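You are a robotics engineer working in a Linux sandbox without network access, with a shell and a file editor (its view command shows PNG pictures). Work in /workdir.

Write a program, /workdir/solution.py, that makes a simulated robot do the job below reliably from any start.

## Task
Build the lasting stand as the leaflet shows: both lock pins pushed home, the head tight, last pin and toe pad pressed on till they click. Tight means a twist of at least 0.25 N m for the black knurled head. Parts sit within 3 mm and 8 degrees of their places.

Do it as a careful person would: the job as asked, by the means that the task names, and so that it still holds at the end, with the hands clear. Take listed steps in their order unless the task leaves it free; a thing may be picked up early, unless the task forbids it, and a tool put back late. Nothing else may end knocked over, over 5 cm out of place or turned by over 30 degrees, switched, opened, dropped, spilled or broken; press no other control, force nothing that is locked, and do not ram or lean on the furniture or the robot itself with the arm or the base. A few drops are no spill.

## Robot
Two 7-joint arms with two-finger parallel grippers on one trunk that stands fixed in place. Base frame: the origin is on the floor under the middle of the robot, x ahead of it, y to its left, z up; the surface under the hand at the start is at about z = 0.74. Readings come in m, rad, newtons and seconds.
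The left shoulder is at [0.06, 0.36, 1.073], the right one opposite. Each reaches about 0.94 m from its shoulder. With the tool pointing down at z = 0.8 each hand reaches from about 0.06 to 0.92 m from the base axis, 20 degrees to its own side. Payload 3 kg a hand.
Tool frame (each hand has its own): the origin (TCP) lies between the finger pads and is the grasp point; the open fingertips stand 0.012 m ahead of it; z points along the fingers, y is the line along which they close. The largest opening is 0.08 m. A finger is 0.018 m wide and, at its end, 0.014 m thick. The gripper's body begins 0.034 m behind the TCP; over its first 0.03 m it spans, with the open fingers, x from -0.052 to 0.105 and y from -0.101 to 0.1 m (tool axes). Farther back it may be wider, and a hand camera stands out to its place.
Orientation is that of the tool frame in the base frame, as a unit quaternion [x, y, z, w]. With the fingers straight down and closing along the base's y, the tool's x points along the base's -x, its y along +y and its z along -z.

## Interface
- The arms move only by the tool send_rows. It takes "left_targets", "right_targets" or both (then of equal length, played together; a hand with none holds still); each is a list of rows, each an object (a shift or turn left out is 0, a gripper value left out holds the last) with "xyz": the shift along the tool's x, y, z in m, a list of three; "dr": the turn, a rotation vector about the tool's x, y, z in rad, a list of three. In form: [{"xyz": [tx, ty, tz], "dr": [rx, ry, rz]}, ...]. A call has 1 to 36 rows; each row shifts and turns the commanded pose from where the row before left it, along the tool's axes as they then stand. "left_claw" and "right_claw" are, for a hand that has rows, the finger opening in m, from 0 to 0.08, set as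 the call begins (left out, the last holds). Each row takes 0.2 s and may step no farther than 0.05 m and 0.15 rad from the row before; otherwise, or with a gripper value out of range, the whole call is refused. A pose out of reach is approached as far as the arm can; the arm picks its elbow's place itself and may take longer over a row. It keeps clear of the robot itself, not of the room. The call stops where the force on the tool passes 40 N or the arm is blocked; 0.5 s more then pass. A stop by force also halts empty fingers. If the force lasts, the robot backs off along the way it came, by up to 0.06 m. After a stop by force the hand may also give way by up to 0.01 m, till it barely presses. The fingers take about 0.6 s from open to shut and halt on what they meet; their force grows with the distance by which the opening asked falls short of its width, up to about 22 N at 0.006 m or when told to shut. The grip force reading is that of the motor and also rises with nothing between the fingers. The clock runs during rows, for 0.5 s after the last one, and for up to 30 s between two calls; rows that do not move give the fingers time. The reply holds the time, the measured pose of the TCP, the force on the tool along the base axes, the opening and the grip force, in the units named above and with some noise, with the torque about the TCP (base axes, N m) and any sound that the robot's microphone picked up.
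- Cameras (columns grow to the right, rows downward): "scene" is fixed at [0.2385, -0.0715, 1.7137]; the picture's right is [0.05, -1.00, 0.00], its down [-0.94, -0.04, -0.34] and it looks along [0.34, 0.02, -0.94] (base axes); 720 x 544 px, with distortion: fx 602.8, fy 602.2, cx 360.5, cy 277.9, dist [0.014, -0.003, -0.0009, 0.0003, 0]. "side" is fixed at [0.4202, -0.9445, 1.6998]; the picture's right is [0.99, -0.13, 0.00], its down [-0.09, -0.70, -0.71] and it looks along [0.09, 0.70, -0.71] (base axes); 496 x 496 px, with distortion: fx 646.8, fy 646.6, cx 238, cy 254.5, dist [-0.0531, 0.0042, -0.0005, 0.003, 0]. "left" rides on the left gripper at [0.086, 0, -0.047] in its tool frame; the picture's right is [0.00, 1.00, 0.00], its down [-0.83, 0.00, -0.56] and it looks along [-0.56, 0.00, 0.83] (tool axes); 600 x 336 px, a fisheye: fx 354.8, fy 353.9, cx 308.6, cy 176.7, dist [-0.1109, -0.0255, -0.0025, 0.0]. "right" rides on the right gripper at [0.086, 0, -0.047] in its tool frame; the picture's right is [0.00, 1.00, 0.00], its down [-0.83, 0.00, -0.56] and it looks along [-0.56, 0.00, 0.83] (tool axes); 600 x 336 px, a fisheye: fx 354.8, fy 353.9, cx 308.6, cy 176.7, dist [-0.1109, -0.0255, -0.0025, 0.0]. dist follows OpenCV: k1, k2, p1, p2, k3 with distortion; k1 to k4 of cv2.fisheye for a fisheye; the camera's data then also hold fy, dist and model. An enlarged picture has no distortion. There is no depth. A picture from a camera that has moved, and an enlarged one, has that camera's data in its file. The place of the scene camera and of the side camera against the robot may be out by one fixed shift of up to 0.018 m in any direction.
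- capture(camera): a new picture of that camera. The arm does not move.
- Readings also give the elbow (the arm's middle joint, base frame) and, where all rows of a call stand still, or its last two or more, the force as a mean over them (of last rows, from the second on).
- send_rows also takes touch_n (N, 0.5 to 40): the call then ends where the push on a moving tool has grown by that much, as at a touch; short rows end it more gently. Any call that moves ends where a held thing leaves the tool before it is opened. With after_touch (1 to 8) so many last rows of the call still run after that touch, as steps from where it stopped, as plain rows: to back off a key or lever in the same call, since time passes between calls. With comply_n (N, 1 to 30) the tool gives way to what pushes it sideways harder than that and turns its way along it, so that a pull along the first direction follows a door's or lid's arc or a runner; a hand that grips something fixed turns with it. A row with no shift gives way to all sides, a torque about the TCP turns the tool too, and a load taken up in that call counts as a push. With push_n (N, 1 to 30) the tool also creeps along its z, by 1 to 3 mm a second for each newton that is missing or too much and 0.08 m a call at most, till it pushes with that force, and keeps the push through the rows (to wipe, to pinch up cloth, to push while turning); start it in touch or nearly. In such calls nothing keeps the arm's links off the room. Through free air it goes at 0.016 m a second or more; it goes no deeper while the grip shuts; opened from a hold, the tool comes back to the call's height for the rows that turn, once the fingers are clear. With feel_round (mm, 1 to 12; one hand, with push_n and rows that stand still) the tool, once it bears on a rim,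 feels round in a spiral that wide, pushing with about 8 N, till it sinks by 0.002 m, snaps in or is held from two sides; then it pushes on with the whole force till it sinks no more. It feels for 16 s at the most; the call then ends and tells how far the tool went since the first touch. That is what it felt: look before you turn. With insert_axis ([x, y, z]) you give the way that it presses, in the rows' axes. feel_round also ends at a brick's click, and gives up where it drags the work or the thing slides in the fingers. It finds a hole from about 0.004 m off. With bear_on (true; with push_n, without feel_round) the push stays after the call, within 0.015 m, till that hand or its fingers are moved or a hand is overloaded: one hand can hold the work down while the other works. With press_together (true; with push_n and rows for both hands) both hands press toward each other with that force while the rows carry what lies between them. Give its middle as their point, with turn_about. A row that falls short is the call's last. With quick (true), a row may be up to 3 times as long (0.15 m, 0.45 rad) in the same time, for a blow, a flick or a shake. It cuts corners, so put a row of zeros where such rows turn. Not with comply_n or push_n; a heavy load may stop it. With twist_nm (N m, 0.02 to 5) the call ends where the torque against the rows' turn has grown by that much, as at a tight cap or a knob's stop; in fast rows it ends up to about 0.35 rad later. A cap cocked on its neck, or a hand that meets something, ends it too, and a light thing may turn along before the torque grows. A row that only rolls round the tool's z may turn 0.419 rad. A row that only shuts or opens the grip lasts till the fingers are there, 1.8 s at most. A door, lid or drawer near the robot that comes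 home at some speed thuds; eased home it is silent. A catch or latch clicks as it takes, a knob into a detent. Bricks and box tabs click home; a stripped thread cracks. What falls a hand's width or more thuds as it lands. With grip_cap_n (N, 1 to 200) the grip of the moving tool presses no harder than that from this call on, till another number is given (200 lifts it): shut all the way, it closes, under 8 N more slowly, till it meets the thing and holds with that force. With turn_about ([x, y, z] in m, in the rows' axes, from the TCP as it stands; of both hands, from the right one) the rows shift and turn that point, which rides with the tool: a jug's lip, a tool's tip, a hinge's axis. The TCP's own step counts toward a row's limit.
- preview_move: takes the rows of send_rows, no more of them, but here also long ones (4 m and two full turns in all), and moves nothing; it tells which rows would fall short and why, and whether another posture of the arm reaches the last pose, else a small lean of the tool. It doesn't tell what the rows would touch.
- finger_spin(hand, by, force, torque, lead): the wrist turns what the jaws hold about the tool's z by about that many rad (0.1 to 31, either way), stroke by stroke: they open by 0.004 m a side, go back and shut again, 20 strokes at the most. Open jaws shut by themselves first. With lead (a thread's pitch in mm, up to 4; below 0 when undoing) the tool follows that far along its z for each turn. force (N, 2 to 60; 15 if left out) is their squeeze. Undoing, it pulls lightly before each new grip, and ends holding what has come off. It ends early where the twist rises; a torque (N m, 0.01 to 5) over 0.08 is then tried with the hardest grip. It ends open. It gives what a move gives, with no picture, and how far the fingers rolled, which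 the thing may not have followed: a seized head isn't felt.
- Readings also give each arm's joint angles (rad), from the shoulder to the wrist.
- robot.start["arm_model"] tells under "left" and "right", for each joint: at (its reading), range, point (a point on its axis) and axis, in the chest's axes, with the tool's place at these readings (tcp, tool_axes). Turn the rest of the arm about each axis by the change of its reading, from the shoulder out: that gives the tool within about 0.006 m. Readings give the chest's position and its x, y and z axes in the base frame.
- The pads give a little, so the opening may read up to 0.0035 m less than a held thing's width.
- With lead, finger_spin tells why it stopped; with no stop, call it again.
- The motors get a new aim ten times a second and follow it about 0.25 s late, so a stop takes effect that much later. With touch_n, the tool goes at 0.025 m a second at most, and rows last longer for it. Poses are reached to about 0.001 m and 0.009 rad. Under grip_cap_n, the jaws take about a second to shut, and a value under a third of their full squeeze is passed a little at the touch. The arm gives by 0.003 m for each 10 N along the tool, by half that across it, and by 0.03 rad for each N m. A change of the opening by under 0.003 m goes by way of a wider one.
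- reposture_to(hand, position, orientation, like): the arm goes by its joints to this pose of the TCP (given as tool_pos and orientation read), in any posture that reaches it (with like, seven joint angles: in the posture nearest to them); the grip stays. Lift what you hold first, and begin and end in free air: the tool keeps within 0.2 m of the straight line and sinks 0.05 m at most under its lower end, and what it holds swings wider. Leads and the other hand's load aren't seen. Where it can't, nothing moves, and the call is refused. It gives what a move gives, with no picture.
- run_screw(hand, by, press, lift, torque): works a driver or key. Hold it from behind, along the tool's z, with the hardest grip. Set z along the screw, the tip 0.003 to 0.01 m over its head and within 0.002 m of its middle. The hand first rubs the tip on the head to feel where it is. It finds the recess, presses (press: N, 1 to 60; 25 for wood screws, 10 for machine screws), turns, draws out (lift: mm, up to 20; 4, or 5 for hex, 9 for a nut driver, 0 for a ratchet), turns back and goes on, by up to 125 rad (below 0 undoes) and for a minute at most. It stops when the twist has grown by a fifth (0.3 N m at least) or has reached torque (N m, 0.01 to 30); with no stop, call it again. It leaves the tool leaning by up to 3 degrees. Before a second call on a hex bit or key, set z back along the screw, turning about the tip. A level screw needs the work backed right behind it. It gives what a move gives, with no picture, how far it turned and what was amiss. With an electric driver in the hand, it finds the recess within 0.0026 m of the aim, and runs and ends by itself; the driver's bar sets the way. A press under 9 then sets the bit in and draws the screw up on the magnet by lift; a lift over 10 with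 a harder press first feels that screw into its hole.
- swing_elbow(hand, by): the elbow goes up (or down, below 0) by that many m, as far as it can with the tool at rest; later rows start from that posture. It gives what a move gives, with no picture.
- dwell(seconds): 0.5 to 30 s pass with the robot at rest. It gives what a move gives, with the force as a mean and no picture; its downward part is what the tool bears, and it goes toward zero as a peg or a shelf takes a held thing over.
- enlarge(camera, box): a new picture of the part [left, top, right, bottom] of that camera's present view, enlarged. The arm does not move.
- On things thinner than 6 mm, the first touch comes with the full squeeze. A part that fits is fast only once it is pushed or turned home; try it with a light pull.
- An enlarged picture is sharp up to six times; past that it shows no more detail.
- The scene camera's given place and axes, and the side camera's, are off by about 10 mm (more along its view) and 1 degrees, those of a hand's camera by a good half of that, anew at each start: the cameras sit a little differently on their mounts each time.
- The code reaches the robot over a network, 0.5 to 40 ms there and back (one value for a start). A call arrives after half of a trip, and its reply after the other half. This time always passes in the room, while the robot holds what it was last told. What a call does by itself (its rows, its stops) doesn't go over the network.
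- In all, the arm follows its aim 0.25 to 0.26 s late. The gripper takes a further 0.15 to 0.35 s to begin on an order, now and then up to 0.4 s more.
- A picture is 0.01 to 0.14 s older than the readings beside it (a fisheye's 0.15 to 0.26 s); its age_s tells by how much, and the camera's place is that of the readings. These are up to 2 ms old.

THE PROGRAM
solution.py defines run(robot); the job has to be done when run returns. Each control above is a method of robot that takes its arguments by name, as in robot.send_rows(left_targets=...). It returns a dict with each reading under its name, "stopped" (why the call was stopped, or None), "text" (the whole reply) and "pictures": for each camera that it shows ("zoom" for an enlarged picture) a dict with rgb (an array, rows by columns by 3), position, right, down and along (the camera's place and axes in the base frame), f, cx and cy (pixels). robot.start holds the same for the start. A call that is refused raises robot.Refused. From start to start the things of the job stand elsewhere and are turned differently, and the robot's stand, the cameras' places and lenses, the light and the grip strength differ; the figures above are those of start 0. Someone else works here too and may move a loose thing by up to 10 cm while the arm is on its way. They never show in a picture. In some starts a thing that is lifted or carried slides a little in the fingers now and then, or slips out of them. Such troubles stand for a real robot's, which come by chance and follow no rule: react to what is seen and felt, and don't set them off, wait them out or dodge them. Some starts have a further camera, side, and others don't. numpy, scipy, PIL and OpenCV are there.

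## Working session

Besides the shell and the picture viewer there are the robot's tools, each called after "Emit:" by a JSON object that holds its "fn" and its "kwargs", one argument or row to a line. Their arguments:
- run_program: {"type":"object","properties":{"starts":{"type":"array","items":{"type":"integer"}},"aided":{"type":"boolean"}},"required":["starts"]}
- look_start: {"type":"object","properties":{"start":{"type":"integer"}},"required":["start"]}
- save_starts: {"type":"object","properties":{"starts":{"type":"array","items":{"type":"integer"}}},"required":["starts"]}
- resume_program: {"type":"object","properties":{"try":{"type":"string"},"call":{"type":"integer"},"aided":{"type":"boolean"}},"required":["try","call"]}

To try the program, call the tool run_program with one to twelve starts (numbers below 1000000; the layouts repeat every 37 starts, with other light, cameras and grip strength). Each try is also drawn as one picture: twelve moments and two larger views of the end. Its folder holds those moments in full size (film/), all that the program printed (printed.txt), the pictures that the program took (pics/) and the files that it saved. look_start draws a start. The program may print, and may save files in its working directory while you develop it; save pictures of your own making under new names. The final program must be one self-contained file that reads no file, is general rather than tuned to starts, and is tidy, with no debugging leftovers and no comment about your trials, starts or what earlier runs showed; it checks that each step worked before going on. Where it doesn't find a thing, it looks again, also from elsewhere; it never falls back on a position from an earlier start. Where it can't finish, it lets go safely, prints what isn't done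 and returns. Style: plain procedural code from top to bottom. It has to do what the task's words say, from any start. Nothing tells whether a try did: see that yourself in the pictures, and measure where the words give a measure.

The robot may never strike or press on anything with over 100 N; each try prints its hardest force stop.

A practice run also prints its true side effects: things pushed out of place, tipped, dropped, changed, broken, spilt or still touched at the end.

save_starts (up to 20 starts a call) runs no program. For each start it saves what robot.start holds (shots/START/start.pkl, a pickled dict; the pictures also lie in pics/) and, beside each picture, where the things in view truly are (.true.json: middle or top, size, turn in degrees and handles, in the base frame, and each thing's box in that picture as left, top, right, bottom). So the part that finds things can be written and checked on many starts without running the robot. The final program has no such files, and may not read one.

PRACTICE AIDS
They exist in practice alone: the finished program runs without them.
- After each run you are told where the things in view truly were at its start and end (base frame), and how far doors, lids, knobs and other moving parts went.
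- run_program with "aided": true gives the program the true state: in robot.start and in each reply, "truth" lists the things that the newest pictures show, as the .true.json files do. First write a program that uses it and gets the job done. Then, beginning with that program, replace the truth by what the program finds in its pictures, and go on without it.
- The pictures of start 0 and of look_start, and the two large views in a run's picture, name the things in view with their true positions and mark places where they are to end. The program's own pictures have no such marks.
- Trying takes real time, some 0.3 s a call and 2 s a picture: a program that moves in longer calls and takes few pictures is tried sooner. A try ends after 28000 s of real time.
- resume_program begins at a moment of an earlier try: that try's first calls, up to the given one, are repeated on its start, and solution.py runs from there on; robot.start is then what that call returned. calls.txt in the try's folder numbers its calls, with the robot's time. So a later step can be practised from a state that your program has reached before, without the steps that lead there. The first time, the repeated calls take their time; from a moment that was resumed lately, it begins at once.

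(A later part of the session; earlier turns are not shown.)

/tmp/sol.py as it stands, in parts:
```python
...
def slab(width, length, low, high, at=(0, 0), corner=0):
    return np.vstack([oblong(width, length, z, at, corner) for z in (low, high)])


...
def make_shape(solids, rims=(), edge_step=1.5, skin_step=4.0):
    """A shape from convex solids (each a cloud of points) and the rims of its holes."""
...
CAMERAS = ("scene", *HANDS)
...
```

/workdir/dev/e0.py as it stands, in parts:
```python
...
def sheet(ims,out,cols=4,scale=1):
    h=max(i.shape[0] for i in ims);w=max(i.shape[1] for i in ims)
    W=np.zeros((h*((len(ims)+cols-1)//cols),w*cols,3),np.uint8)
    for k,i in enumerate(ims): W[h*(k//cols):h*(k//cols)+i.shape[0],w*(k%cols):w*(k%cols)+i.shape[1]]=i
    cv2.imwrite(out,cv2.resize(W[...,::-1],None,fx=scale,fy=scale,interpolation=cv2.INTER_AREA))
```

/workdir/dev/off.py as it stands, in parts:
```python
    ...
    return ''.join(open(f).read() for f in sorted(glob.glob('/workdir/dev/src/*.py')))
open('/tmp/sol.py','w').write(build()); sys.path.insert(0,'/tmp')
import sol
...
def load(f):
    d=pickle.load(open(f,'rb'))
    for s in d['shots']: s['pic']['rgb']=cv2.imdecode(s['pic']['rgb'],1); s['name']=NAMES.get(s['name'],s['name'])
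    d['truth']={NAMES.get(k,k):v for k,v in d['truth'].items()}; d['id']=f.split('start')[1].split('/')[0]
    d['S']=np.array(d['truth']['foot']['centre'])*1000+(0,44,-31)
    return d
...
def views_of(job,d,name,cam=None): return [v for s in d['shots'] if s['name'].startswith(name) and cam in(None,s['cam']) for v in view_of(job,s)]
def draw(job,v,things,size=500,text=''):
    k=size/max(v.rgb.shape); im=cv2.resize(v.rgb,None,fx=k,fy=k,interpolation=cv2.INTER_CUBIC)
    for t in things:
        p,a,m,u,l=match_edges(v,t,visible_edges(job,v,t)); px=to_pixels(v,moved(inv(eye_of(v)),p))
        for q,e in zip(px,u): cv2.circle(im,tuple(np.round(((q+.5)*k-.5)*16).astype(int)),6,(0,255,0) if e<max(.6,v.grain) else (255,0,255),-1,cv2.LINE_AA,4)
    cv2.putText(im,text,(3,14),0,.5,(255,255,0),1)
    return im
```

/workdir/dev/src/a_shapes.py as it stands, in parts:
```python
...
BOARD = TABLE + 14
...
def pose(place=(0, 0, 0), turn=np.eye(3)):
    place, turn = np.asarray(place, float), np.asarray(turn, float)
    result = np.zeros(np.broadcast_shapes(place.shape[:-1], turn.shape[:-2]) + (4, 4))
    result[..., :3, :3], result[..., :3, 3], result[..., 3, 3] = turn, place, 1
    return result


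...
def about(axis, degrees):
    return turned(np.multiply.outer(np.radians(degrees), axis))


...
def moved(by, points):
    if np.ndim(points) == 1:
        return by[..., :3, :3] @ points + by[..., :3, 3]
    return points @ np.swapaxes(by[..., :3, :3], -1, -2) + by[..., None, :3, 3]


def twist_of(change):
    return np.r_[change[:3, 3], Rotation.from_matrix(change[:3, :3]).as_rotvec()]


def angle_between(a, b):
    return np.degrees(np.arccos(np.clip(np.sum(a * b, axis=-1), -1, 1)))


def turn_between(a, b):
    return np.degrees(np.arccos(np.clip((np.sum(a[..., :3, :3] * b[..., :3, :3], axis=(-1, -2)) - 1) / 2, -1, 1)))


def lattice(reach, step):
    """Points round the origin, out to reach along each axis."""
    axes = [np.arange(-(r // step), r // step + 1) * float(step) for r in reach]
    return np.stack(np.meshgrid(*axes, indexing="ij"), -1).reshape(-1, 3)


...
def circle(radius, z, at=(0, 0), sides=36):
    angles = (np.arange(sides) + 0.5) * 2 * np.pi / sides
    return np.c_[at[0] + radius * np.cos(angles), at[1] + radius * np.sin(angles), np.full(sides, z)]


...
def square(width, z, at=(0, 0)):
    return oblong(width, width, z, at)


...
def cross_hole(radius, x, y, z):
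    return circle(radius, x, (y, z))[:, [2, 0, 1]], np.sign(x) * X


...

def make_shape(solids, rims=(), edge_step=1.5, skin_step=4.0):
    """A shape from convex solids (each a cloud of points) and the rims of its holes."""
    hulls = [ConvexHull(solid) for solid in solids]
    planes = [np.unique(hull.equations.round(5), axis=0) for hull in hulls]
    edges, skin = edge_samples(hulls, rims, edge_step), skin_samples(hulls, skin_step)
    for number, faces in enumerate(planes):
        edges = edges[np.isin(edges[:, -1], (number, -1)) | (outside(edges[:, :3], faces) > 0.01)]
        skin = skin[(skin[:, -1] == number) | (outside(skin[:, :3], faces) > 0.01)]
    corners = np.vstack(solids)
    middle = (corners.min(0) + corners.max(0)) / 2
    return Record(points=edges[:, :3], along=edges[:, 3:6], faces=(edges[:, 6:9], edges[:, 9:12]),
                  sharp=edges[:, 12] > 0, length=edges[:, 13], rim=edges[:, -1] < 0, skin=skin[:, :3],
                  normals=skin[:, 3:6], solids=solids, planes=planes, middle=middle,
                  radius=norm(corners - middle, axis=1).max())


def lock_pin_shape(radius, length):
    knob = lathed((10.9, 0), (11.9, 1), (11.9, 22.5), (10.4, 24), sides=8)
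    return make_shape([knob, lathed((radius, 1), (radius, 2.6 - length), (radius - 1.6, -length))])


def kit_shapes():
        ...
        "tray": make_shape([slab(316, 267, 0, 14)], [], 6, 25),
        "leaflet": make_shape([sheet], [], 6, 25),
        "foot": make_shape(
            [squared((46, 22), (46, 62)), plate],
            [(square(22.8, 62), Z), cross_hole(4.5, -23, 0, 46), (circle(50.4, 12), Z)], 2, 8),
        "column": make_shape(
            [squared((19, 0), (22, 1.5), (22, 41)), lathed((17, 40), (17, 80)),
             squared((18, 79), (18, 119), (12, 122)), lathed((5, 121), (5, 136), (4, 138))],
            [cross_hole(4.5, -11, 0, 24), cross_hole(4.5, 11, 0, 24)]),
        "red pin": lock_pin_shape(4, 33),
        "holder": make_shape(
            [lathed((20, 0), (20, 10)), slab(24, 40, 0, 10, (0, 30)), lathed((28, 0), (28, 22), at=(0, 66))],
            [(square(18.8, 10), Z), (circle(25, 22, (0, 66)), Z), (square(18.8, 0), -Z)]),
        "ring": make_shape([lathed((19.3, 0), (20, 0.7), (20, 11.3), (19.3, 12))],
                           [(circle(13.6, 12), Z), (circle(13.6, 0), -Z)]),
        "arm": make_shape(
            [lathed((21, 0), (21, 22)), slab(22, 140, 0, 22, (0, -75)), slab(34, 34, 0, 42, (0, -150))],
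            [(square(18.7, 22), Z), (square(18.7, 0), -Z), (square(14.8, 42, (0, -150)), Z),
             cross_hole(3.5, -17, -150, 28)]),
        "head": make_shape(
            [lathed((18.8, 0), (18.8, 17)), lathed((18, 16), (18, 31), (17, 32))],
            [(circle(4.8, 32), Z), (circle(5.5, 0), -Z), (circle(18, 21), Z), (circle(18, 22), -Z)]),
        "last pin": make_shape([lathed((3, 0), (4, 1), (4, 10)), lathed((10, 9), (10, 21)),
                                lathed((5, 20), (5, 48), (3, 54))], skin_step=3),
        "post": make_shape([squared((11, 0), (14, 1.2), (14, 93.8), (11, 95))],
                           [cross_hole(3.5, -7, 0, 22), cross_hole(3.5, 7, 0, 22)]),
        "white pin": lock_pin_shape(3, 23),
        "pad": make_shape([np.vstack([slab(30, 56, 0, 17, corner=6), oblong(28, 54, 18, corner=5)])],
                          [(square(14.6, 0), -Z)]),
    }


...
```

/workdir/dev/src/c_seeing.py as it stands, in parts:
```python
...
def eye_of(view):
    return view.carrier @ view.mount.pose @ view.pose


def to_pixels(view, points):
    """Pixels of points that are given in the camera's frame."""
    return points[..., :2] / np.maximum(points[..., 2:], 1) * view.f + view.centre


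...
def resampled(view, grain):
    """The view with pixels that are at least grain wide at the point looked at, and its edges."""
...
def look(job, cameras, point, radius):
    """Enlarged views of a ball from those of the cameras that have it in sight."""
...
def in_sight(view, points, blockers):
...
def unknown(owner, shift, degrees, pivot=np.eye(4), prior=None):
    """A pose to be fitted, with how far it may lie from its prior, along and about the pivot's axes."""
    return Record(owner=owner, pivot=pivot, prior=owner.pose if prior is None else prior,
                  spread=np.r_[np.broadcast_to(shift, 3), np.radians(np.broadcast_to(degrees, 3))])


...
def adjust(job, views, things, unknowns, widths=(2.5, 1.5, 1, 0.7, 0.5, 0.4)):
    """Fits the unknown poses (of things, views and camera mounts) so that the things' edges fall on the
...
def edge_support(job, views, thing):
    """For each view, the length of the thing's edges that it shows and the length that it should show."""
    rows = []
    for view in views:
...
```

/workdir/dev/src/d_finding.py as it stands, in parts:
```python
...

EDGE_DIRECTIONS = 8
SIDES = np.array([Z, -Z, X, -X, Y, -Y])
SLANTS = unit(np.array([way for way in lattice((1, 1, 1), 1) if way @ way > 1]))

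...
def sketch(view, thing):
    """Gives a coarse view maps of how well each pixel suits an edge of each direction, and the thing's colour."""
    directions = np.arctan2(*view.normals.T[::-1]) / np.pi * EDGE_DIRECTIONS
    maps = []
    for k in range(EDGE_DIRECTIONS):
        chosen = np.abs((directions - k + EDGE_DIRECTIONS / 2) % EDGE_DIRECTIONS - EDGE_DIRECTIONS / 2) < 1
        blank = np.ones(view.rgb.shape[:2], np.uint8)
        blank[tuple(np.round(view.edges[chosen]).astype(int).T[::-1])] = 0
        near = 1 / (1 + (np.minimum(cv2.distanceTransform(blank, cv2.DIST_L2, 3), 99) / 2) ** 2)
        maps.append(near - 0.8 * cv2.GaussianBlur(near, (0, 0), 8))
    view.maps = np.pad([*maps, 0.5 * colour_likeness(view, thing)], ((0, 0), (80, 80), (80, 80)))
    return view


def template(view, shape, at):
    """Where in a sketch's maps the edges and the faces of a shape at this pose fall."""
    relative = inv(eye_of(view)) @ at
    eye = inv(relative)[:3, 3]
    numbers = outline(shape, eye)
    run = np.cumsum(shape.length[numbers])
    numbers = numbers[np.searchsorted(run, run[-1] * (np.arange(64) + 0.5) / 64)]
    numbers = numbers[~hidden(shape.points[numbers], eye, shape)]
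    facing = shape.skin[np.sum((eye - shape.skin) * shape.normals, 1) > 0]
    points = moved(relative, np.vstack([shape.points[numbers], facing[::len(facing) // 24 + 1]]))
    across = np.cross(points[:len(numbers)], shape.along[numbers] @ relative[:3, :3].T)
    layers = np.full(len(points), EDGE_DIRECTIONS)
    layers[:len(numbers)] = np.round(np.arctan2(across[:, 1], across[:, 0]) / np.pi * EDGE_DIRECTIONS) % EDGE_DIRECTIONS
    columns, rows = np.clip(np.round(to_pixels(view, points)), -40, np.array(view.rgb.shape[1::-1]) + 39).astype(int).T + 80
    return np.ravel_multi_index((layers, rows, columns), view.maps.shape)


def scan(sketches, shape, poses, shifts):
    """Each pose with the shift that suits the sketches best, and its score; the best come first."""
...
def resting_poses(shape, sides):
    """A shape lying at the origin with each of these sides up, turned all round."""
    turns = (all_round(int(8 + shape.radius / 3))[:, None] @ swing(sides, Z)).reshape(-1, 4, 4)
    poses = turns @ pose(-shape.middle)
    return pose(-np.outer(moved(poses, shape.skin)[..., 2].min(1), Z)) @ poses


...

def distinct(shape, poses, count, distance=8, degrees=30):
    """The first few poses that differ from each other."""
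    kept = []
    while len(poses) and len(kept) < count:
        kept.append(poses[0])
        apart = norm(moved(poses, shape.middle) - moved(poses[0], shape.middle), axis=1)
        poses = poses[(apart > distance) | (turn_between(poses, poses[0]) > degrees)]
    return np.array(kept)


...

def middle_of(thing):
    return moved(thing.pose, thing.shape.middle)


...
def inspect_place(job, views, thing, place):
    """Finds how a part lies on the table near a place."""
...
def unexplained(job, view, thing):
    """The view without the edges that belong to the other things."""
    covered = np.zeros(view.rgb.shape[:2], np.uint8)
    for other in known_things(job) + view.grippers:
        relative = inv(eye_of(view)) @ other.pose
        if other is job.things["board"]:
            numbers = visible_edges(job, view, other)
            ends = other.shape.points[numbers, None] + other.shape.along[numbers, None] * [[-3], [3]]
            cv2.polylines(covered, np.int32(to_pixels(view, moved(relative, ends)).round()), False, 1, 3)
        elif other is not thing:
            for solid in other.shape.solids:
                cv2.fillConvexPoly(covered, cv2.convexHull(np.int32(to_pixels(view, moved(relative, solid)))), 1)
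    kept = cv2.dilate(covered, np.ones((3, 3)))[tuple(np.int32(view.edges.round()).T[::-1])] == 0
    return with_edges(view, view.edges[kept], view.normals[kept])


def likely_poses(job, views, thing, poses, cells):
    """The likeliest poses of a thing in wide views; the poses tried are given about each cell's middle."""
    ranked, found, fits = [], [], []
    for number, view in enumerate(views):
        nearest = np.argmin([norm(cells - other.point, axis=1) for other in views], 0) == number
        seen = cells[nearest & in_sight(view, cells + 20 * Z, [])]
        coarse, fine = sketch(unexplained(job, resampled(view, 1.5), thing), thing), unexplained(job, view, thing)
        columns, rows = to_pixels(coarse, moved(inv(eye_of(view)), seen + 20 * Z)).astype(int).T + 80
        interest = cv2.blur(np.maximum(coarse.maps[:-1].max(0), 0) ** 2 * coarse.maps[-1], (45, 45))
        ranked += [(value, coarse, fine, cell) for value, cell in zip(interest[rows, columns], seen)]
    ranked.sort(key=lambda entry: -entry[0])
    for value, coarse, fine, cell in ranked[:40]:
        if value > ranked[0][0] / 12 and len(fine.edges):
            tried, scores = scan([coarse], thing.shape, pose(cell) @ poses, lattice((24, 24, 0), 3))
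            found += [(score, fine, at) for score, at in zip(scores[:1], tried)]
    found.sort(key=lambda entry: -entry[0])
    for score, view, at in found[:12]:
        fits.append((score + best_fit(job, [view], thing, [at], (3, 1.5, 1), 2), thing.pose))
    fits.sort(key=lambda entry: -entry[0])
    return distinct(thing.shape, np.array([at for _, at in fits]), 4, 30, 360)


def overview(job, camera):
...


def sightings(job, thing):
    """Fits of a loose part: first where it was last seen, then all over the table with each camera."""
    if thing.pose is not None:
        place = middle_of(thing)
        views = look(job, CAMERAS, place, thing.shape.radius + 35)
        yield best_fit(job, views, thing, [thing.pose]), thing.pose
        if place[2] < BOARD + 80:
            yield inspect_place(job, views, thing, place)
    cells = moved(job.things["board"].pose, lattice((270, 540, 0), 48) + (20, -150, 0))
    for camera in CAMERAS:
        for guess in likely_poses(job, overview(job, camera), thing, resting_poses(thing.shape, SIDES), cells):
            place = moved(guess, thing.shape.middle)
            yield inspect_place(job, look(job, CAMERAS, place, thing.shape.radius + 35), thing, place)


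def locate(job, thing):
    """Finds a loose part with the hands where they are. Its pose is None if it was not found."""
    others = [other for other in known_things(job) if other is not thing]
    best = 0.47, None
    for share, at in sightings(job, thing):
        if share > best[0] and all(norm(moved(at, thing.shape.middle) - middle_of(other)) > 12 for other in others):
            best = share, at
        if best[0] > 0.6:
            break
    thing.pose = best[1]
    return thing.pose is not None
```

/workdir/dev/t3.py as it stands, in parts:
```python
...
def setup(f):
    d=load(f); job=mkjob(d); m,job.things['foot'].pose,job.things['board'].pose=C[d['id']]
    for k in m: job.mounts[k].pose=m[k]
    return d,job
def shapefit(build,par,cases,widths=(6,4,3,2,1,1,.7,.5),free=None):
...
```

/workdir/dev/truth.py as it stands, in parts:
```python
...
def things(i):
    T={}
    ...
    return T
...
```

View /tmp/m0.png

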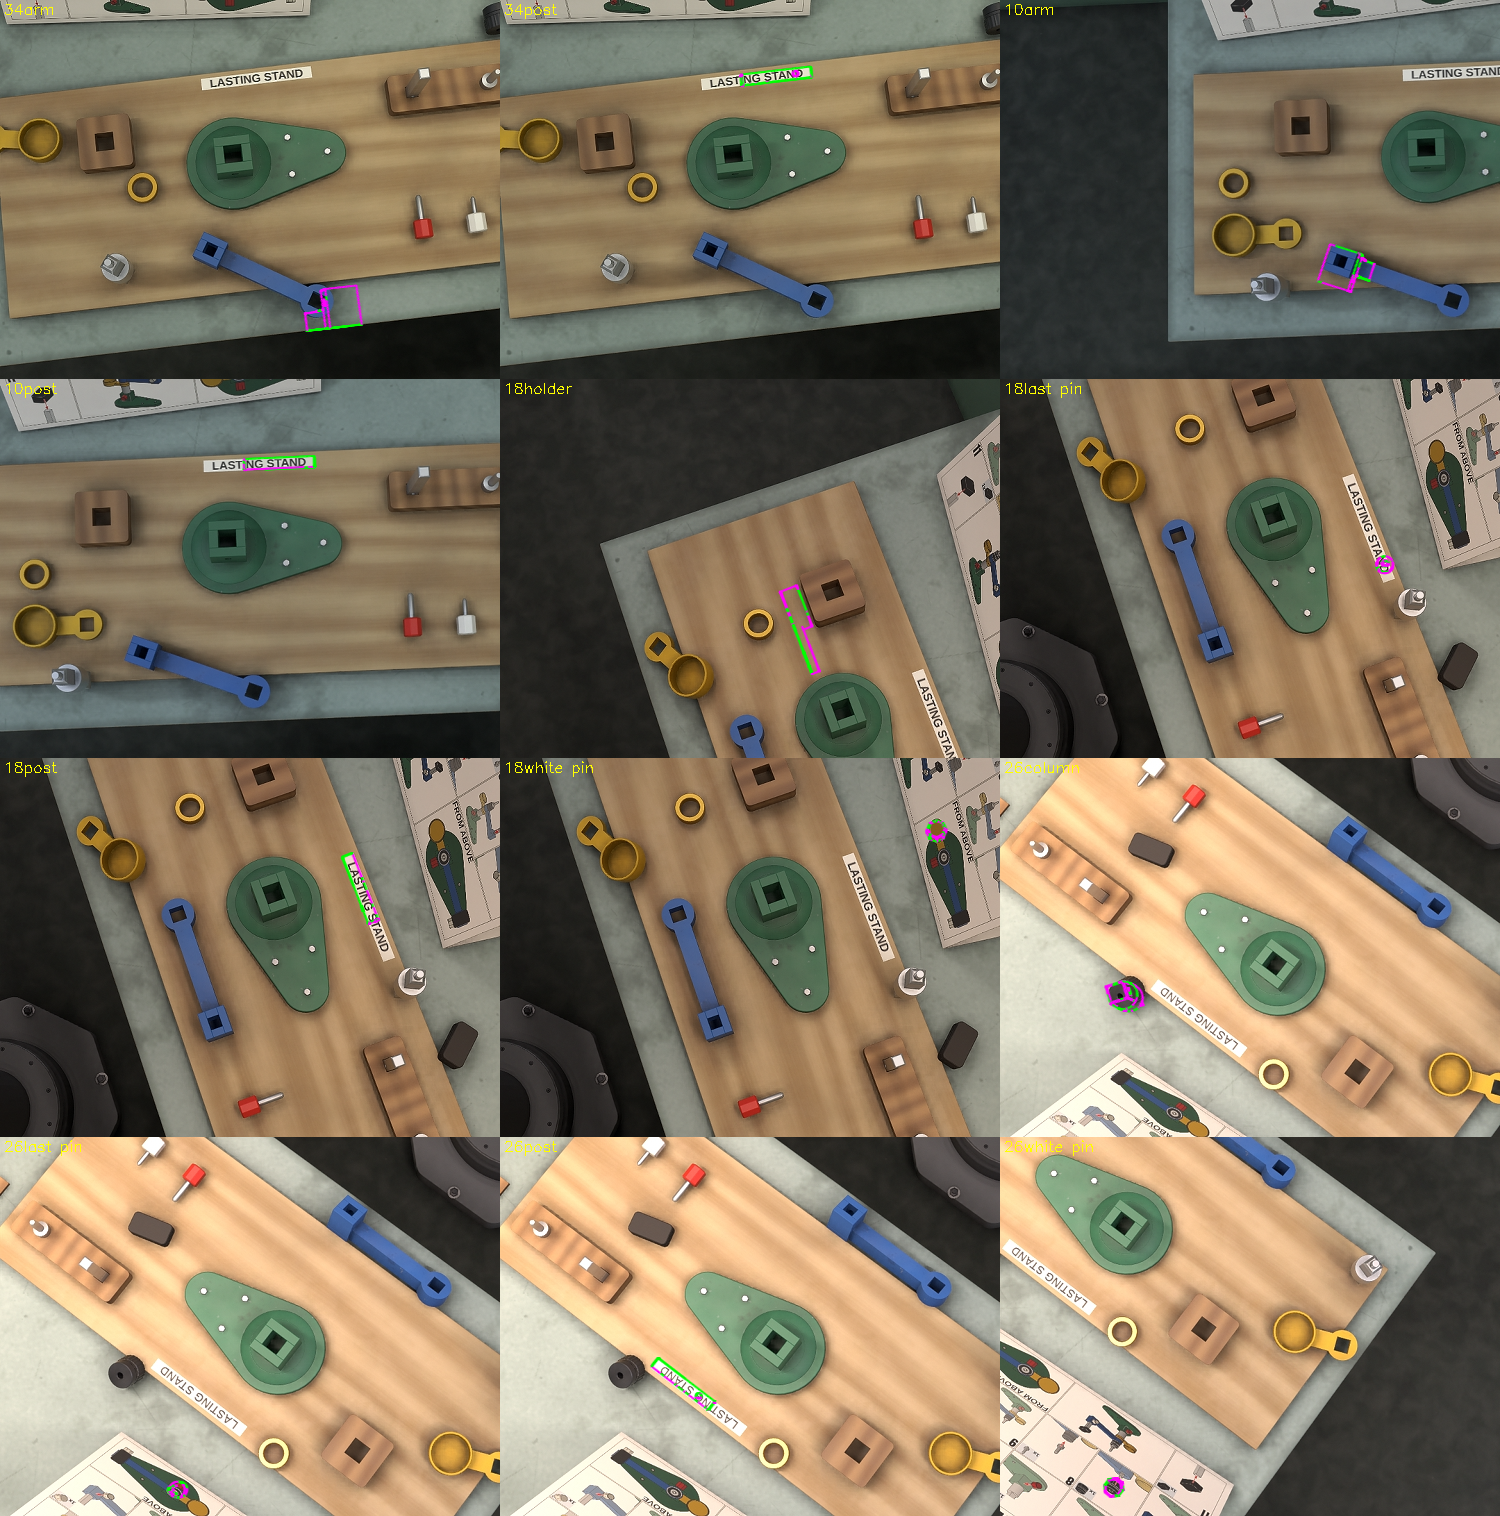

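```bash
cd /workdir/dev; export OMP_NUM_THREADS=1 OPENBLAS_NUM_THREADS=1; cat > t4.py <<'E'
from t3 import *
import inspect as I
dfl=lambda f:{k:v.default for k,v in I.signature(f).parameters.items()}
D=[setup(f) for f in SETS[2:9]]
def lab(w=18,l=150,x=115,y=-45):
    return make_shape([slab(w,l,-1,.3,(x,y))],[],2.37,50)
cases=[(job,views_of(job,d,'tile','scene')+views_of(job,d,'foot','scene'),Record(pose=job.things['board'].pose)) for d,job in D]
shapefit(lab,dfl(lab),cases,(3,3,2,2,1,1,.7,.5))
print(D[0][0]['truth'].keys())
import json
for k in range(0,37):
    T={}
    for g in glob.glob('/workdir/shots/%d/**/*.true.json'%k,recursive=True):
        j=json.load(open(g)); T.update({t['name']:t for t in (j if isinstance(j,list) else j['things'])})
    S=np.array(T['green cast foot']['centre'])*1000+(0,44,-31)
    if k%2: continue
    print(k,[(n[:12],(np.array(t['centre'])*1000-S).round().astype(int).tolist(),t['yaw'],(np.array(t['size'])*1000).astype(int).tolist()) for n,t in T.items() if max(t['size'])>.3 and 'kit board' not in n and t['centre'][1]*1000-S[1]>-700 or n.startswith('heel') and 'board' in n])
E
python3 t4.py
```

```text
{'w': 16.45, 'l': 150.78, 'x': 115.58, 'y': -45.12}
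dict_keys(['column', 'red pin', 'holder', 'ring', 'arm', 'post', 'white pin', 'head', 'last pin', 'pad', 'foot', 'stand kit board', 'leaflet', 'black heel top piece'])
0 [('stand leafle', [313, 86, 119], -79.0, [420, 193, 265])]
2 [('stand leafle', [324, 27, 119], -104.0, [420, 193, 265])]
4 []
6 []Traceback (most recent call last):
  File "/workdir/dev/t4.py", line 15, in <module>
    S=np.array(T['green cast foot']['centre'])*1000+(0,44,-31)
               ~^^^^^^^^^^^^^^^^^^^
KeyError: 'green cast foot'
```

```bash
cd /workdir/dev; export OMP_NUM_THREADS=1 OPENBLAS_NUM_THREADS=1; python3 - <<'E'
s=open('src/a_shapes.py').read()
s=s.replace('''        "tray":''','''        "label": make_shape([slab(17, 151, -1, 0, (115.5, -45))], [], 6, 25),
        "tray":''')
open('src/a_shapes.py','w').write(s)
s=open('src/d_finding.py').read()
a=s.index('def likely_poses'); b=s.index('def sightings')
s=s[:a]+'''def overview(job):
    if not job.overviews:
        for place in moved(job.things["board"].pose, np.array([(0, y, 0) for y in (-370, -75, 220)])):
            job.overviews += [resampled(view, 1.5) for view in look(job, CAMERAS, place, 260)]
    return job.overviews


def likely_poses(job, thing):
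    """The poses in which wide views of the table suggest a part; the likeliest come first."""
    cells = moved(job.things["board"].pose, lattice((270, 540, 0), 48) + (20, -150, 0))
    sketches = [sketch(unexplained(job, view, thing), thing) for view in overview(job)]
    clues = [{} for _ in cells]
    for view in sketches:
        interest = cv2.blur(np.maximum(view.maps[:-1].max(0), 0) ** 2 * view.maps[-1], (45, 45))
        for k in np.flatnonzero(in_sight(view, cells + 20 * Z, []) & (np.abs(cells - view.point)[:, 1] < 330)):
            if view.camera not in clues[k] or norm(cells[k] - view.point) < norm(cells[k] - clues[k][view.camera][1].point):
                column, row = to_pixels(view, moved(inv(eye_of(view)), cells[k] + 20 * Z)).astype(int) + MARGIN
                clues[k][view.camera] = interest[row, column], view
    worth = np.array([sum(np.sqrt(abs(value)) for value, _ in clue.values()) / (len(clue) + 0.5) for clue in clues])
    poses, found = resting_poses(thing.shape, SIDES), []
    for k in np.argsort(-worth)[:min(40, np.sum(worth > 0.3 * worth.max()))]:
        views = [clues[k][camera][1] for camera in CAMERAS if camera in clues[k]]
        tried, _ = scan(views[:1], thing.shape, pose(cells[k]) @ poses, lattice((24, 24, 0), 3))
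        tried, scores = scan(views, thing.shape, distinct(thing.shape, tried, 12, 6, 100), lattice((9, 9, 15), 3))
        found.append((scores[0] * len(views) / (len(views) + 0.5), tried[0]))
    return distinct(thing.shape, np.array([at for _, at in sorted(found, key=lambda entry: -entry[0])]), 6, 30, 360)


'''+s[b:]
a=s.index('    cells = moved(job.things["board"].pose, lattice((270, 540, 0), 48) + (20, -150, 0))\n    for camera'); b=s.index('def locate')
s=s[:a]+'''    for guess in likely_poses(job, thing):
        place = moved(guess, thing.shape.middle)
        yield inspect_place(job, look(job, CAMERAS, place, thing.shape.radius + 35), thing, place)


'''+s[b:]
s=s.replace("((0, 0), (80, 80), (80, 80))","((0, 0), (MARGIN, MARGIN), (MARGIN, MARGIN))").replace(".astype(int).T + 80",".astype(int).T + MARGIN").replace("EDGE_DIRECTIONS = 8\n","EDGE_DIRECTIONS = 8\nMARGIN = 80\n")
s=s.replace('''    return pose(-np.outer(moved(poses, shape.skin)[..., 2].min(1), Z)) @ poses
''','''    heights = -moved(poses, shape.skin)[..., 2].min(1)
    return (pose(np.outer(heights, Z)) @ poses)[(heights < 40) | (poses[:, 2, 2] > 0.99)]
''').replace("with each of these sides up, turned all round.","with each of these sides up on which it could rest, turned all round.")
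s+='''

def find_fixture(job, cameras, thing, place, reach):
    """Finds a thing that stands level near a place and faces the robot; tells the share of its edges that show."""
    views = [resampled(view, 2.5) for view in look(job, cameras, place, thing.shape.radius + reach)]
    sketches = [sketch(unexplained(job, view, thing), thing) for view in views]
    poses = pose(place + lattice((reach, reach, 0), 60))[:, None] @ about(Z, np.arange(-24, 25, 3))
    thing.pose = scan(sketches, thing.shape, poses.reshape(-1, 4, 4), lattice((30, 30, 0), 5))[0][0]
    adjust(job, views, [thing], [level(thing)], (6, 4, 3))
    shown, due = edge_support(job, views, thing).sum(1)
    return shown / (due + 20)
'''
s=s.replace('''def middle_of''','''def level(thing, shift=30, degrees=10):
    return unknown(thing, (shift, shift, 0.3), (0.01, 0.01, degrees))


def middle_of''')
open('src/d_finding.py','w').write(s)
E
cat > t5.py <<'E'
from t3 import *
PARTS=['arm','holder','red pin','ring','column','head','pad','white pin','post','last pin']
rng=np.random.default_rng(1); R={}; ims=[]
for f in SETS[int(sys.argv[1])::2]:
    d,job=setup(f); out=[]; t0=time.time(); real=sol.look; keep=job.things['foot'].pose
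    for n,V,p,r in (('foot',views_of(job,d,'first'),np.array((650,0,BOARD)),240),('leaflet',views_of(job,d,'leaflet'),d['S']+(300,60,-14),60),('tray',[v for v in views_of(job,d,'tile') if v.point[1]<d['S'][1]-300],d['S']+(200,-570,-14),60)):
        sol.look=lambda *a:V; t=job.things[n]; sh=find_fixture(job,None,t,p,r); sol.look=real
        out.append('%s %.2f %s %.0f'%(n,sh,(t.pose[:2,3]-(np.array(d['truth'][n]['centre'])*1000 if n=='leaflet' and n in d['truth'] else d['S'])[:2]).round(),np.degrees(twist_of(t.pose)[5]))); R[d['id'],n]=t.pose
    job.things['foot'].pose=keep; print(*out); out=[]
    job.overviews=[resampled(v,1.5) for v in views_of(job,d,'tile')]
    for n in PARTS:
        t=job.things[n]; V=views_of(job,d,n); T=d['truth'][n]; c=np.array(T['centre'])*1000
        G=likely_poses(job,t); e=norm((moved(G,t.shape.middle)-c)[:,:2],axis=1); rk=(str(e.argmin()) if e.min()<30 else '-')
        if rk!='0':
            t.pose=G[0]; v=min([v for v in job.overviews if v.camera=='scene'],key=lambda v:norm(v.point-G[0][:3,3])); ims.append(draw(job,v,[t],500,d['id']+n))
        sh,t.pose=inspect_place(job,V,t,moved(G[e.argmin()],t.shape.middle) if e.min()<30 else c)
        R[d['id'],n]=t.pose
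        out.append('%s %s %.2f%s'%(n[:4],rk,sh,' FLIP' if t.pose[2,2]<-.3 and n!='ring' else ''))
    print(d['id'],' | '.join(out),'%.0f'%(time.time()-t0),flush=True)
pickle.dump(R,open('poses%s.pkl'%sys.argv[1],'wb'))
if ims: sheet(ims[:9],'/tmp/m%s.png'%sys.argv[1],3)
E
python3 t5.py 0 & python3 t5.py 1; wait
```

```text
foot 0.85 [-0.  1.] 1 leaflet 0.91 [-4.  0.] -5 tray 0.52 [ 196. -573.] -0
34 arm 0 0.77 | hold 0 0.70 | red  0 0.76 | ring 0 0.75 | colu 0 0.72 | head 0 0.67 | pad 0 0.74 | whit 0 0.69 | post - 0.78 | last - 0.78 34
foot 0.81 [-0.  0.] 1 leaflet 0.89 [-3.  0.] 5 tray 0.54 [ 198. -574.] -0
10 arm 0 0.74 | hold 0 0.82 | red  0 0.84 | ring 0 0.84 | colu 0 0.74 | head 0 0.81 | pad 0 0.88 | whit 0 0.77 | post - 0.86 | last 0 0.90 36
foot 0.88 [0. 1.] 1 leaflet 0.79 [1. 1.] -7 tray 0.58 [ 197. -572.] -1
18 arm 0 0.80 | hold 0 0.77 | red  0 0.78 | ring 0 0.77 | colu 0 0.72 | head 0 0.77 | pad - 0.73 | whit 0 0.71 | post - 0.79 | last - 0.78 34
foot 0.83 [-0.  1.] 0 leaflet 0.77 [0. 0.] 4 tray 0.59 [ 199. -571.] -0
26 arm 0 0.85 | hold 0 0.75 | red  0 0.81 | ring 0 0.79 | colu 0 0.79 | head 1 0.71 | pad 0 0.82 | whit 0 0.65 | post - 0.74 | last - 0.71 33
foot 0.86 [-0.  0.] -0 leaflet 0.62 [-5. -2.] 4 tray 0.64 [ 199. -571.] 0
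31 arm 0 0.78 | hold 0 0.75 | red  0 0.80 | ring 0 0.73 | colu 0 0.68 | head 0 0.74 | pad - 0.68 | whit 0 0.72 | post - 0.80 | last 0 0.76 38
foot 0.85 [0. 0.] 1 leaflet 0.84 [-3.  1.] -6 tray 0.56 [ 199. -573.] -0
6 arm 0 0.81 | hold 0 0.89 | red  0 0.81 | ring 0 0.86 | colu 0 0.79 | head 0 0.83 | pad 0 0.70 | whit 0 0.68 | post 4 0.74 | last 0 0.78 35Traceback (most recent call last):
  File "/workdir/dev/t5.py", line 1, in <module>
    from t3 import *
  File "/workdir/dev/t3.py", line 1, in <module>
    from t1 import *
  File "/workdir/dev/t1.py", line 2, in <module>
    K=kit_shapes(); B,Fi=gripper_shapes()
      ^^^^^^^^^^
NameError: name 'kit_shapes' is not defined
```

```bash
cd /workdir/dev; export OMP_NUM_THREADS=1 OPENBLAS_NUM_THREADS=1; sed -i "s#^open('/tmp/sol.py','w').write(build());#open('/tmp/sol%d'%os.getpid(),'w').write(build()); os.rename('/tmp/sol%d'%os.getpid(),'/tmp/sol.py'); sys.dont_write_bytecode=True;#" off.py
sed -i "s#^    return d,job#    job.things['label'].pose=job.things['board'].pose; return d,job#" t3.py
(python3 t5.py 0 & python3 t5.py 1; wait) | grep -v "^foot 0.[789].*leaflet 0.[6789]"
```

```text
34 arm 0 0.77 | hold 0 0.70 | red  0 0.76 | ring 0 0.75 | colu 0 0.72 | head 0 0.67 | pad 0 0.74 | whit 0 0.69 | post - 0.78 | last - 0.78 37
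35 arm 0 0.94 | hold 0 0.82 | red  0 0.86 | ring 0 0.83 | colu 0 0.78 | head 0 0.73 | pad 0 0.85 | whit 0 0.77 | post - 0.81 | last - 0.85 38
10 arm 0 0.74 | hold 0 0.82 | red  0 0.84 | ring 0 0.84 | colu 0 0.74 | head 0 0.81 | pad 0 0.88 | whit 0 0.77 | post - 0.86 | last 0 0.90 36
12 arm 0 0.87 | hold 0 0.89 | red  0 0.83 | ring 0 0.87 | colu 0 0.75 | head 0 0.83 | pad 0 0.83 | whit 0 0.73 | post 0 0.82 | last 0 0.87 36
18 arm 0 0.80 | hold 0 0.77 | red  0 0.78 | ring 0 0.77 | colu 0 0.72 | head 0 0.77 | pad - 0.73 | whit 0 0.71 | post - 0.79 | last - 0.78 36
22 arm 0 0.91 | hold 0 0.85 | red  0 0.86 | ring 0 0.85 | colu 0 0.76 | head 0 0.80 | pad 0 0.81 | whit 0 0.73 | post - 0.85 | last - 0.85 36
26 arm 0 0.85 | hold 0 0.75 | red  0 0.81 | ring 0 0.79 | colu 0 0.79 | head 1 0.71 | pad 0 0.82 | whit 0 0.65 | post - 0.74 | last - 0.71 35
27 arm 0 0.76 | hold 0 0.73 | red  0 0.82 | ring 0 0.79 | colu 0 0.79 | head 0 0.41 | pad 0 0.85 | whit 0 0.77 | post - 0.77 | last - 0.89 37
31 arm 0 0.78 | hold 0 0.75 | red  0 0.80 | ring 0 0.73 | colu 0 0.68 | head 0 0.75 | pad - 0.68 | whit 0 0.72 | post - 0.80 | last 0 0.76 38
5 arm 0 0.81 | hold 0 0.79 | red  0 0.81 | ring 0 0.73 | colu 0 0.68 | head 0 0.77 | pad - 0.71 | whit 0 0.72 | post - 0.74 | last - 0.65 37
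6 arm 0 0.81 | hold 0 0.89 | red  0 0.81 | ring 0 0.86 | colu 0 0.79 | head 0 0.83 | pad 0 0.70 | whit 0 0.68 | post 3 0.74 | last 0 0.78 36
9 arm 0 0.89 | hold 0 0.80 | red  0 0.83 | ring 0 0.81 | colu 0 0.81 | head 0 0.79 | pad - 0.72 | whit 0 0.75 | post - 0.78 | last - 0.77 37
```

View /tmp/m0.png

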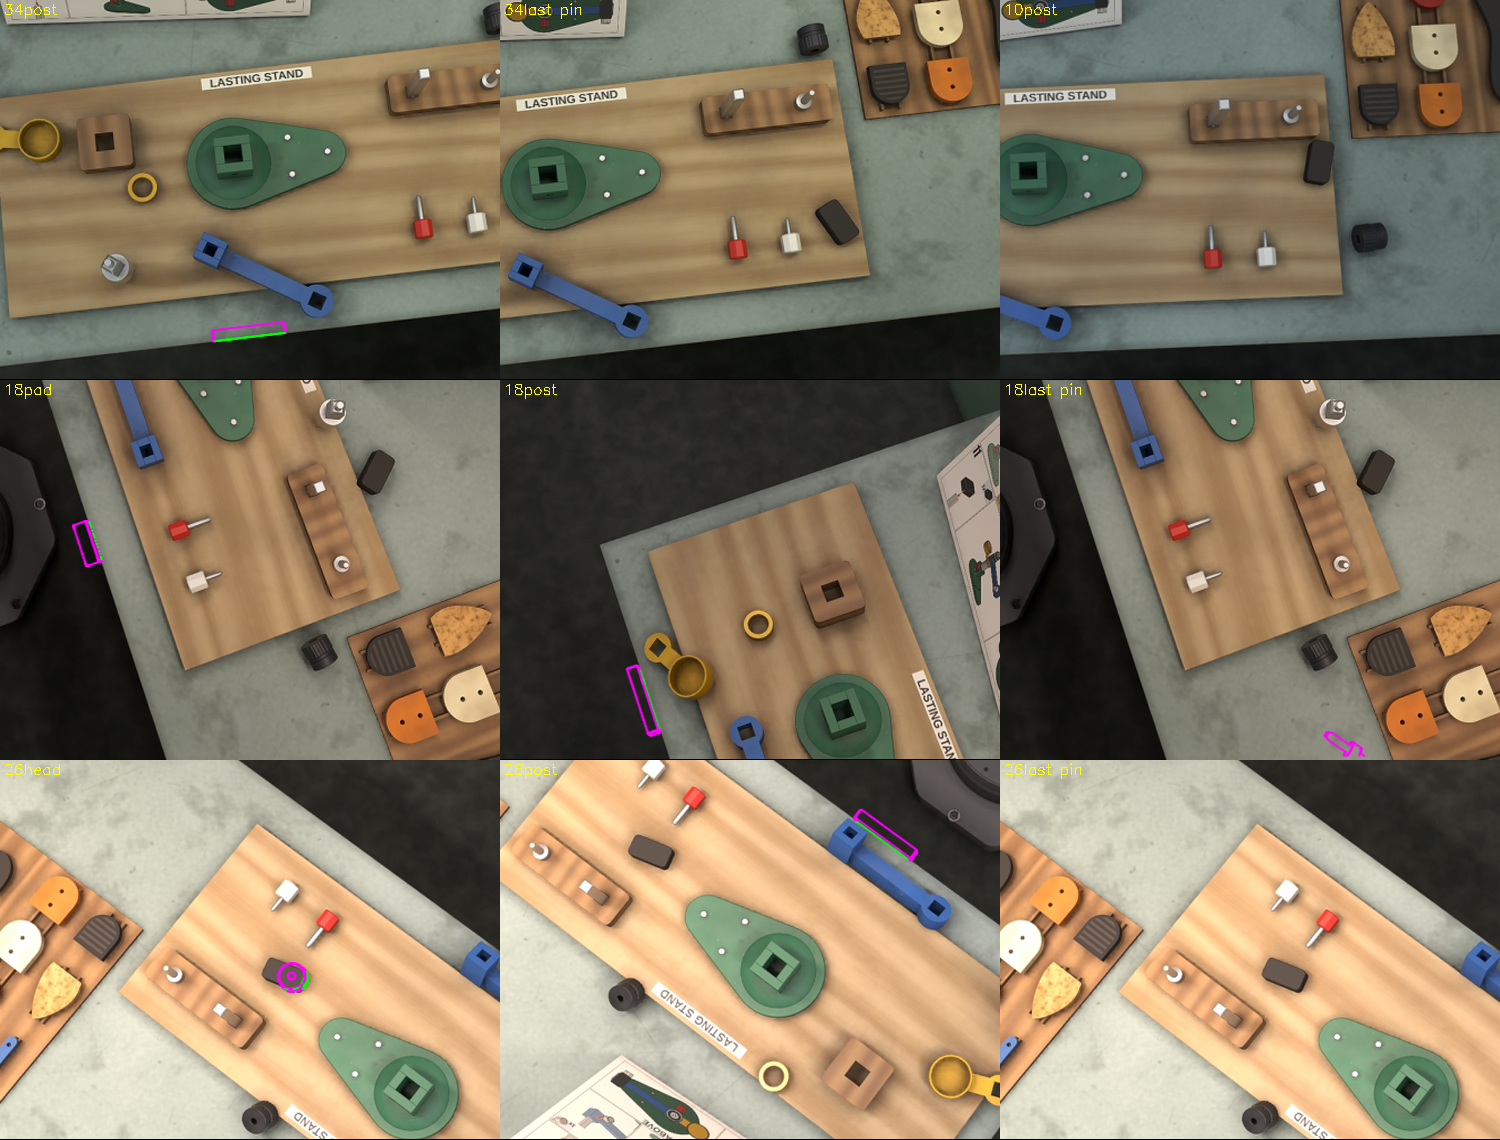

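```bash
cd /workdir/dev; export OMP_NUM_THREADS=1 OPENBLAS_NUM_THREADS=1; python3 - <<'E'
s=open('src/a_shapes.py').read()
s=s.replace('''def make_shape(solids, rims=(), edge_step=1.5, skin_step=4.0):
    """A shape from convex solids (each a cloud of points) and the rims of its holes."""''','''def make_shape(solids, rims=(), edge_step=1.5, skin_step=4.0, folds=1):
    """A shape from convex solids (each a cloud of points) and the rims of its holes.
    It looks and fits the same in so many folds about its z axis."""''')
s=s.replace("radius=norm(corners - middle, axis=1).max())","radius=norm(corners - middle, axis=1).max(), folds=folds)")
s=s.replace("(radius - 1.6, -length))])","(radius - 1.6, -length))], folds=8)")
s=s.replace("cross_hole(4.5, 11, 0, 24)]),","cross_hole(4.5, 11, 0, 24)], folds=2),")
s=s.replace("(circle(13.6, 0), -Z)]),","(circle(13.6, 0), -Z)], folds=24),")
s=s.replace("(circle(18, 22), -Z)]),","(circle(18, 22), -Z)], folds=24),")
s=s.replace("skin_step=3),","skin_step=3, folds=24),")
s=s.replace("cross_hole(3.5, 7, 0, 22)]),","cross_hole(3.5, 7, 0, 22)], folds=2),")
s=s.replace("[(square(14.6, 0), -Z)]),","[(square(14.6, 0), -Z)], folds=2),")
open('src/a_shapes.py','w').write(s)
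s=open('src/d_finding.py').read()
s=s.replace('''        poses = poses[(apart > distance) | (turn_between(poses, poses[0]) > degrees)]''','''        turn = angle_between(poses[:, :3, 2], poses[0, :3, 2]) if shape.folds > 8 else turn_between(poses, poses[0])
        poses = poses[(apart > distance) | (turn > degrees)]''').replace("distance=8, degrees=30","distance=8, degrees=20")
s=s.replace("    poses = turns @ pose(-shape.middle)\n","    poses = distinct(shape, turns @ pose(-shape.middle), len(turns), degrees=3)\n")
s=s.replace('''    """The view without the edges that belong to the other things."""
    covered = np.zeros(view.rgb.shape[:2], np.uint8)
''','''    """The view without the edges that belong to the other things, or are too long to belong to this one."""
    drawn, covered = np.zeros((2, *view.rgb.shape[:2]), np.uint8)
    pixels = tuple(np.int32(view.edges.round()).T[::-1])
    drawn[pixels] = 1
    longest = (2 * thing.shape.radius + 30) / view.grain
    lines = cv2.HoughLinesP(cv2.dilate(drawn, np.ones((2, 2))), 1, 0.005, 50, minLineLength=longest, maxLineGap=2)
    if lines is not None:
        cv2.polylines(covered, lines.reshape(-1, 2, 2), False, 1)
''').replace("[tuple(np.int32(view.edges.round()).T[::-1])] == 0","[pixels] == 0")
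s=s.replace('lattice((270, 540, 0), 48) + (20, -150, 0))','lattice((240, 480, 0), 48) + (30, -150, 0))\n    favour = np.ones(len(cells))\n    if thing.pose is not None:\n        favour += np.exp(-(norm((cells - middle_of(thing))[:, :2], axis=1) / 160) ** 2) / 2')
s=s.replace("    poses, found = resting_poses","    worth *= favour\n    poses, found = resting_poses").replace("(scores[0] * len(views)","(scores[0] * favour[k] ** 0.5 * len(views)")
open('src/d_finding.py','w').write(s)
E
(python3 t5.py 0 & python3 t5.py 1; wait) | grep -v "^foot 0.[789].*leaflet 0.[6789]"
```

```text
34 arm 0 0.77 | hold 0 0.69 | red  0 0.77 | ring 0 0.75 | colu 0 0.72 | head 0 0.67 | pad 0 0.79 | whit 0 0.68 | post - 0.78 | last - 0.78 40
35 arm 0 0.94 | hold 0 0.82 | red  0 0.86 | ring 0 0.83 | colu 0 0.78 | head 0 0.73 | pad 0 0.85 | whit 0 0.77 | post 4 0.81 | last - 0.85 41
10 arm 0 0.74 | hold 0 0.82 | red  0 0.84 | ring 0 0.84 | colu 0 0.74 | head 0 0.81 | pad 0 0.88 | whit 0 0.77 | post 5 0.86 | last 0 0.90 39
12 arm 0 0.87 | hold 0 0.89 | red  0 0.83 | ring 0 0.87 | colu 0 0.75 | head 0 0.83 | pad 0 0.83 | whit 0 0.73 | post 0 0.82 | last 0 0.87 39
18 arm 0 0.80 | hold 0 0.77 | red  0 0.78 | ring 0 0.77 | colu 0 0.72 | head 0 0.77 | pad 1 0.75 | whit 0 0.71 | post - 0.79 | last - 0.77 39
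22 arm 0 0.91 | hold 0 0.85 | red  0 0.86 | ring 0 0.85 | colu 0 0.77 | head 0 0.80 | pad 0 0.81 | whit 0 0.73 | post - 0.85 | last - 0.86 39
26 arm 0 0.85 | hold 0 0.75 | red  0 0.81 | ring 0 0.79 | colu 0 0.79 | head 1 0.71 | pad 0 0.82 | whit 0 0.65 | post - 0.74 | last - 0.71 40
27 arm 0 0.76 | hold 0 0.73 | red  0 0.82 | ring 0 0.79 | colu 0 0.78 | head 0 0.82 | pad 0 0.85 | whit 0 0.77 | post - 0.77 | last - 0.89 41
31 arm 0 0.78 | hold 0 0.75 | red  0 0.80 | ring 0 0.74 | colu 0 0.68 | head 0 0.74 | pad 0 0.70 | whit 0 0.71 | post 1 0.80 | last 0 0.76 40
5 arm 0 0.81 | hold 0 0.79 | red  0 0.81 | ring 0 0.72 | colu 0 0.68 | head 0 0.77 | pad 0 0.71 | whit 0 0.72 | post 0 0.74 | last 0 0.65 40
6 arm 0 0.81 | hold 0 0.89 | red  0 0.81 | ring 0 0.86 | colu 0 0.79 | head 0 0.83 | pad 0 0.70 | whit 0 0.68 | post 2 0.74 | last 0 0.78 34
9 arm 0 0.89 | hold 0 0.79 | red  0 0.83 | ring 0 0.82 | colu 0 0.81 | head 0 0.79 | pad 1 0.72 | whit 0 0.75 | post - 0.78 | last - 0.77 35
```

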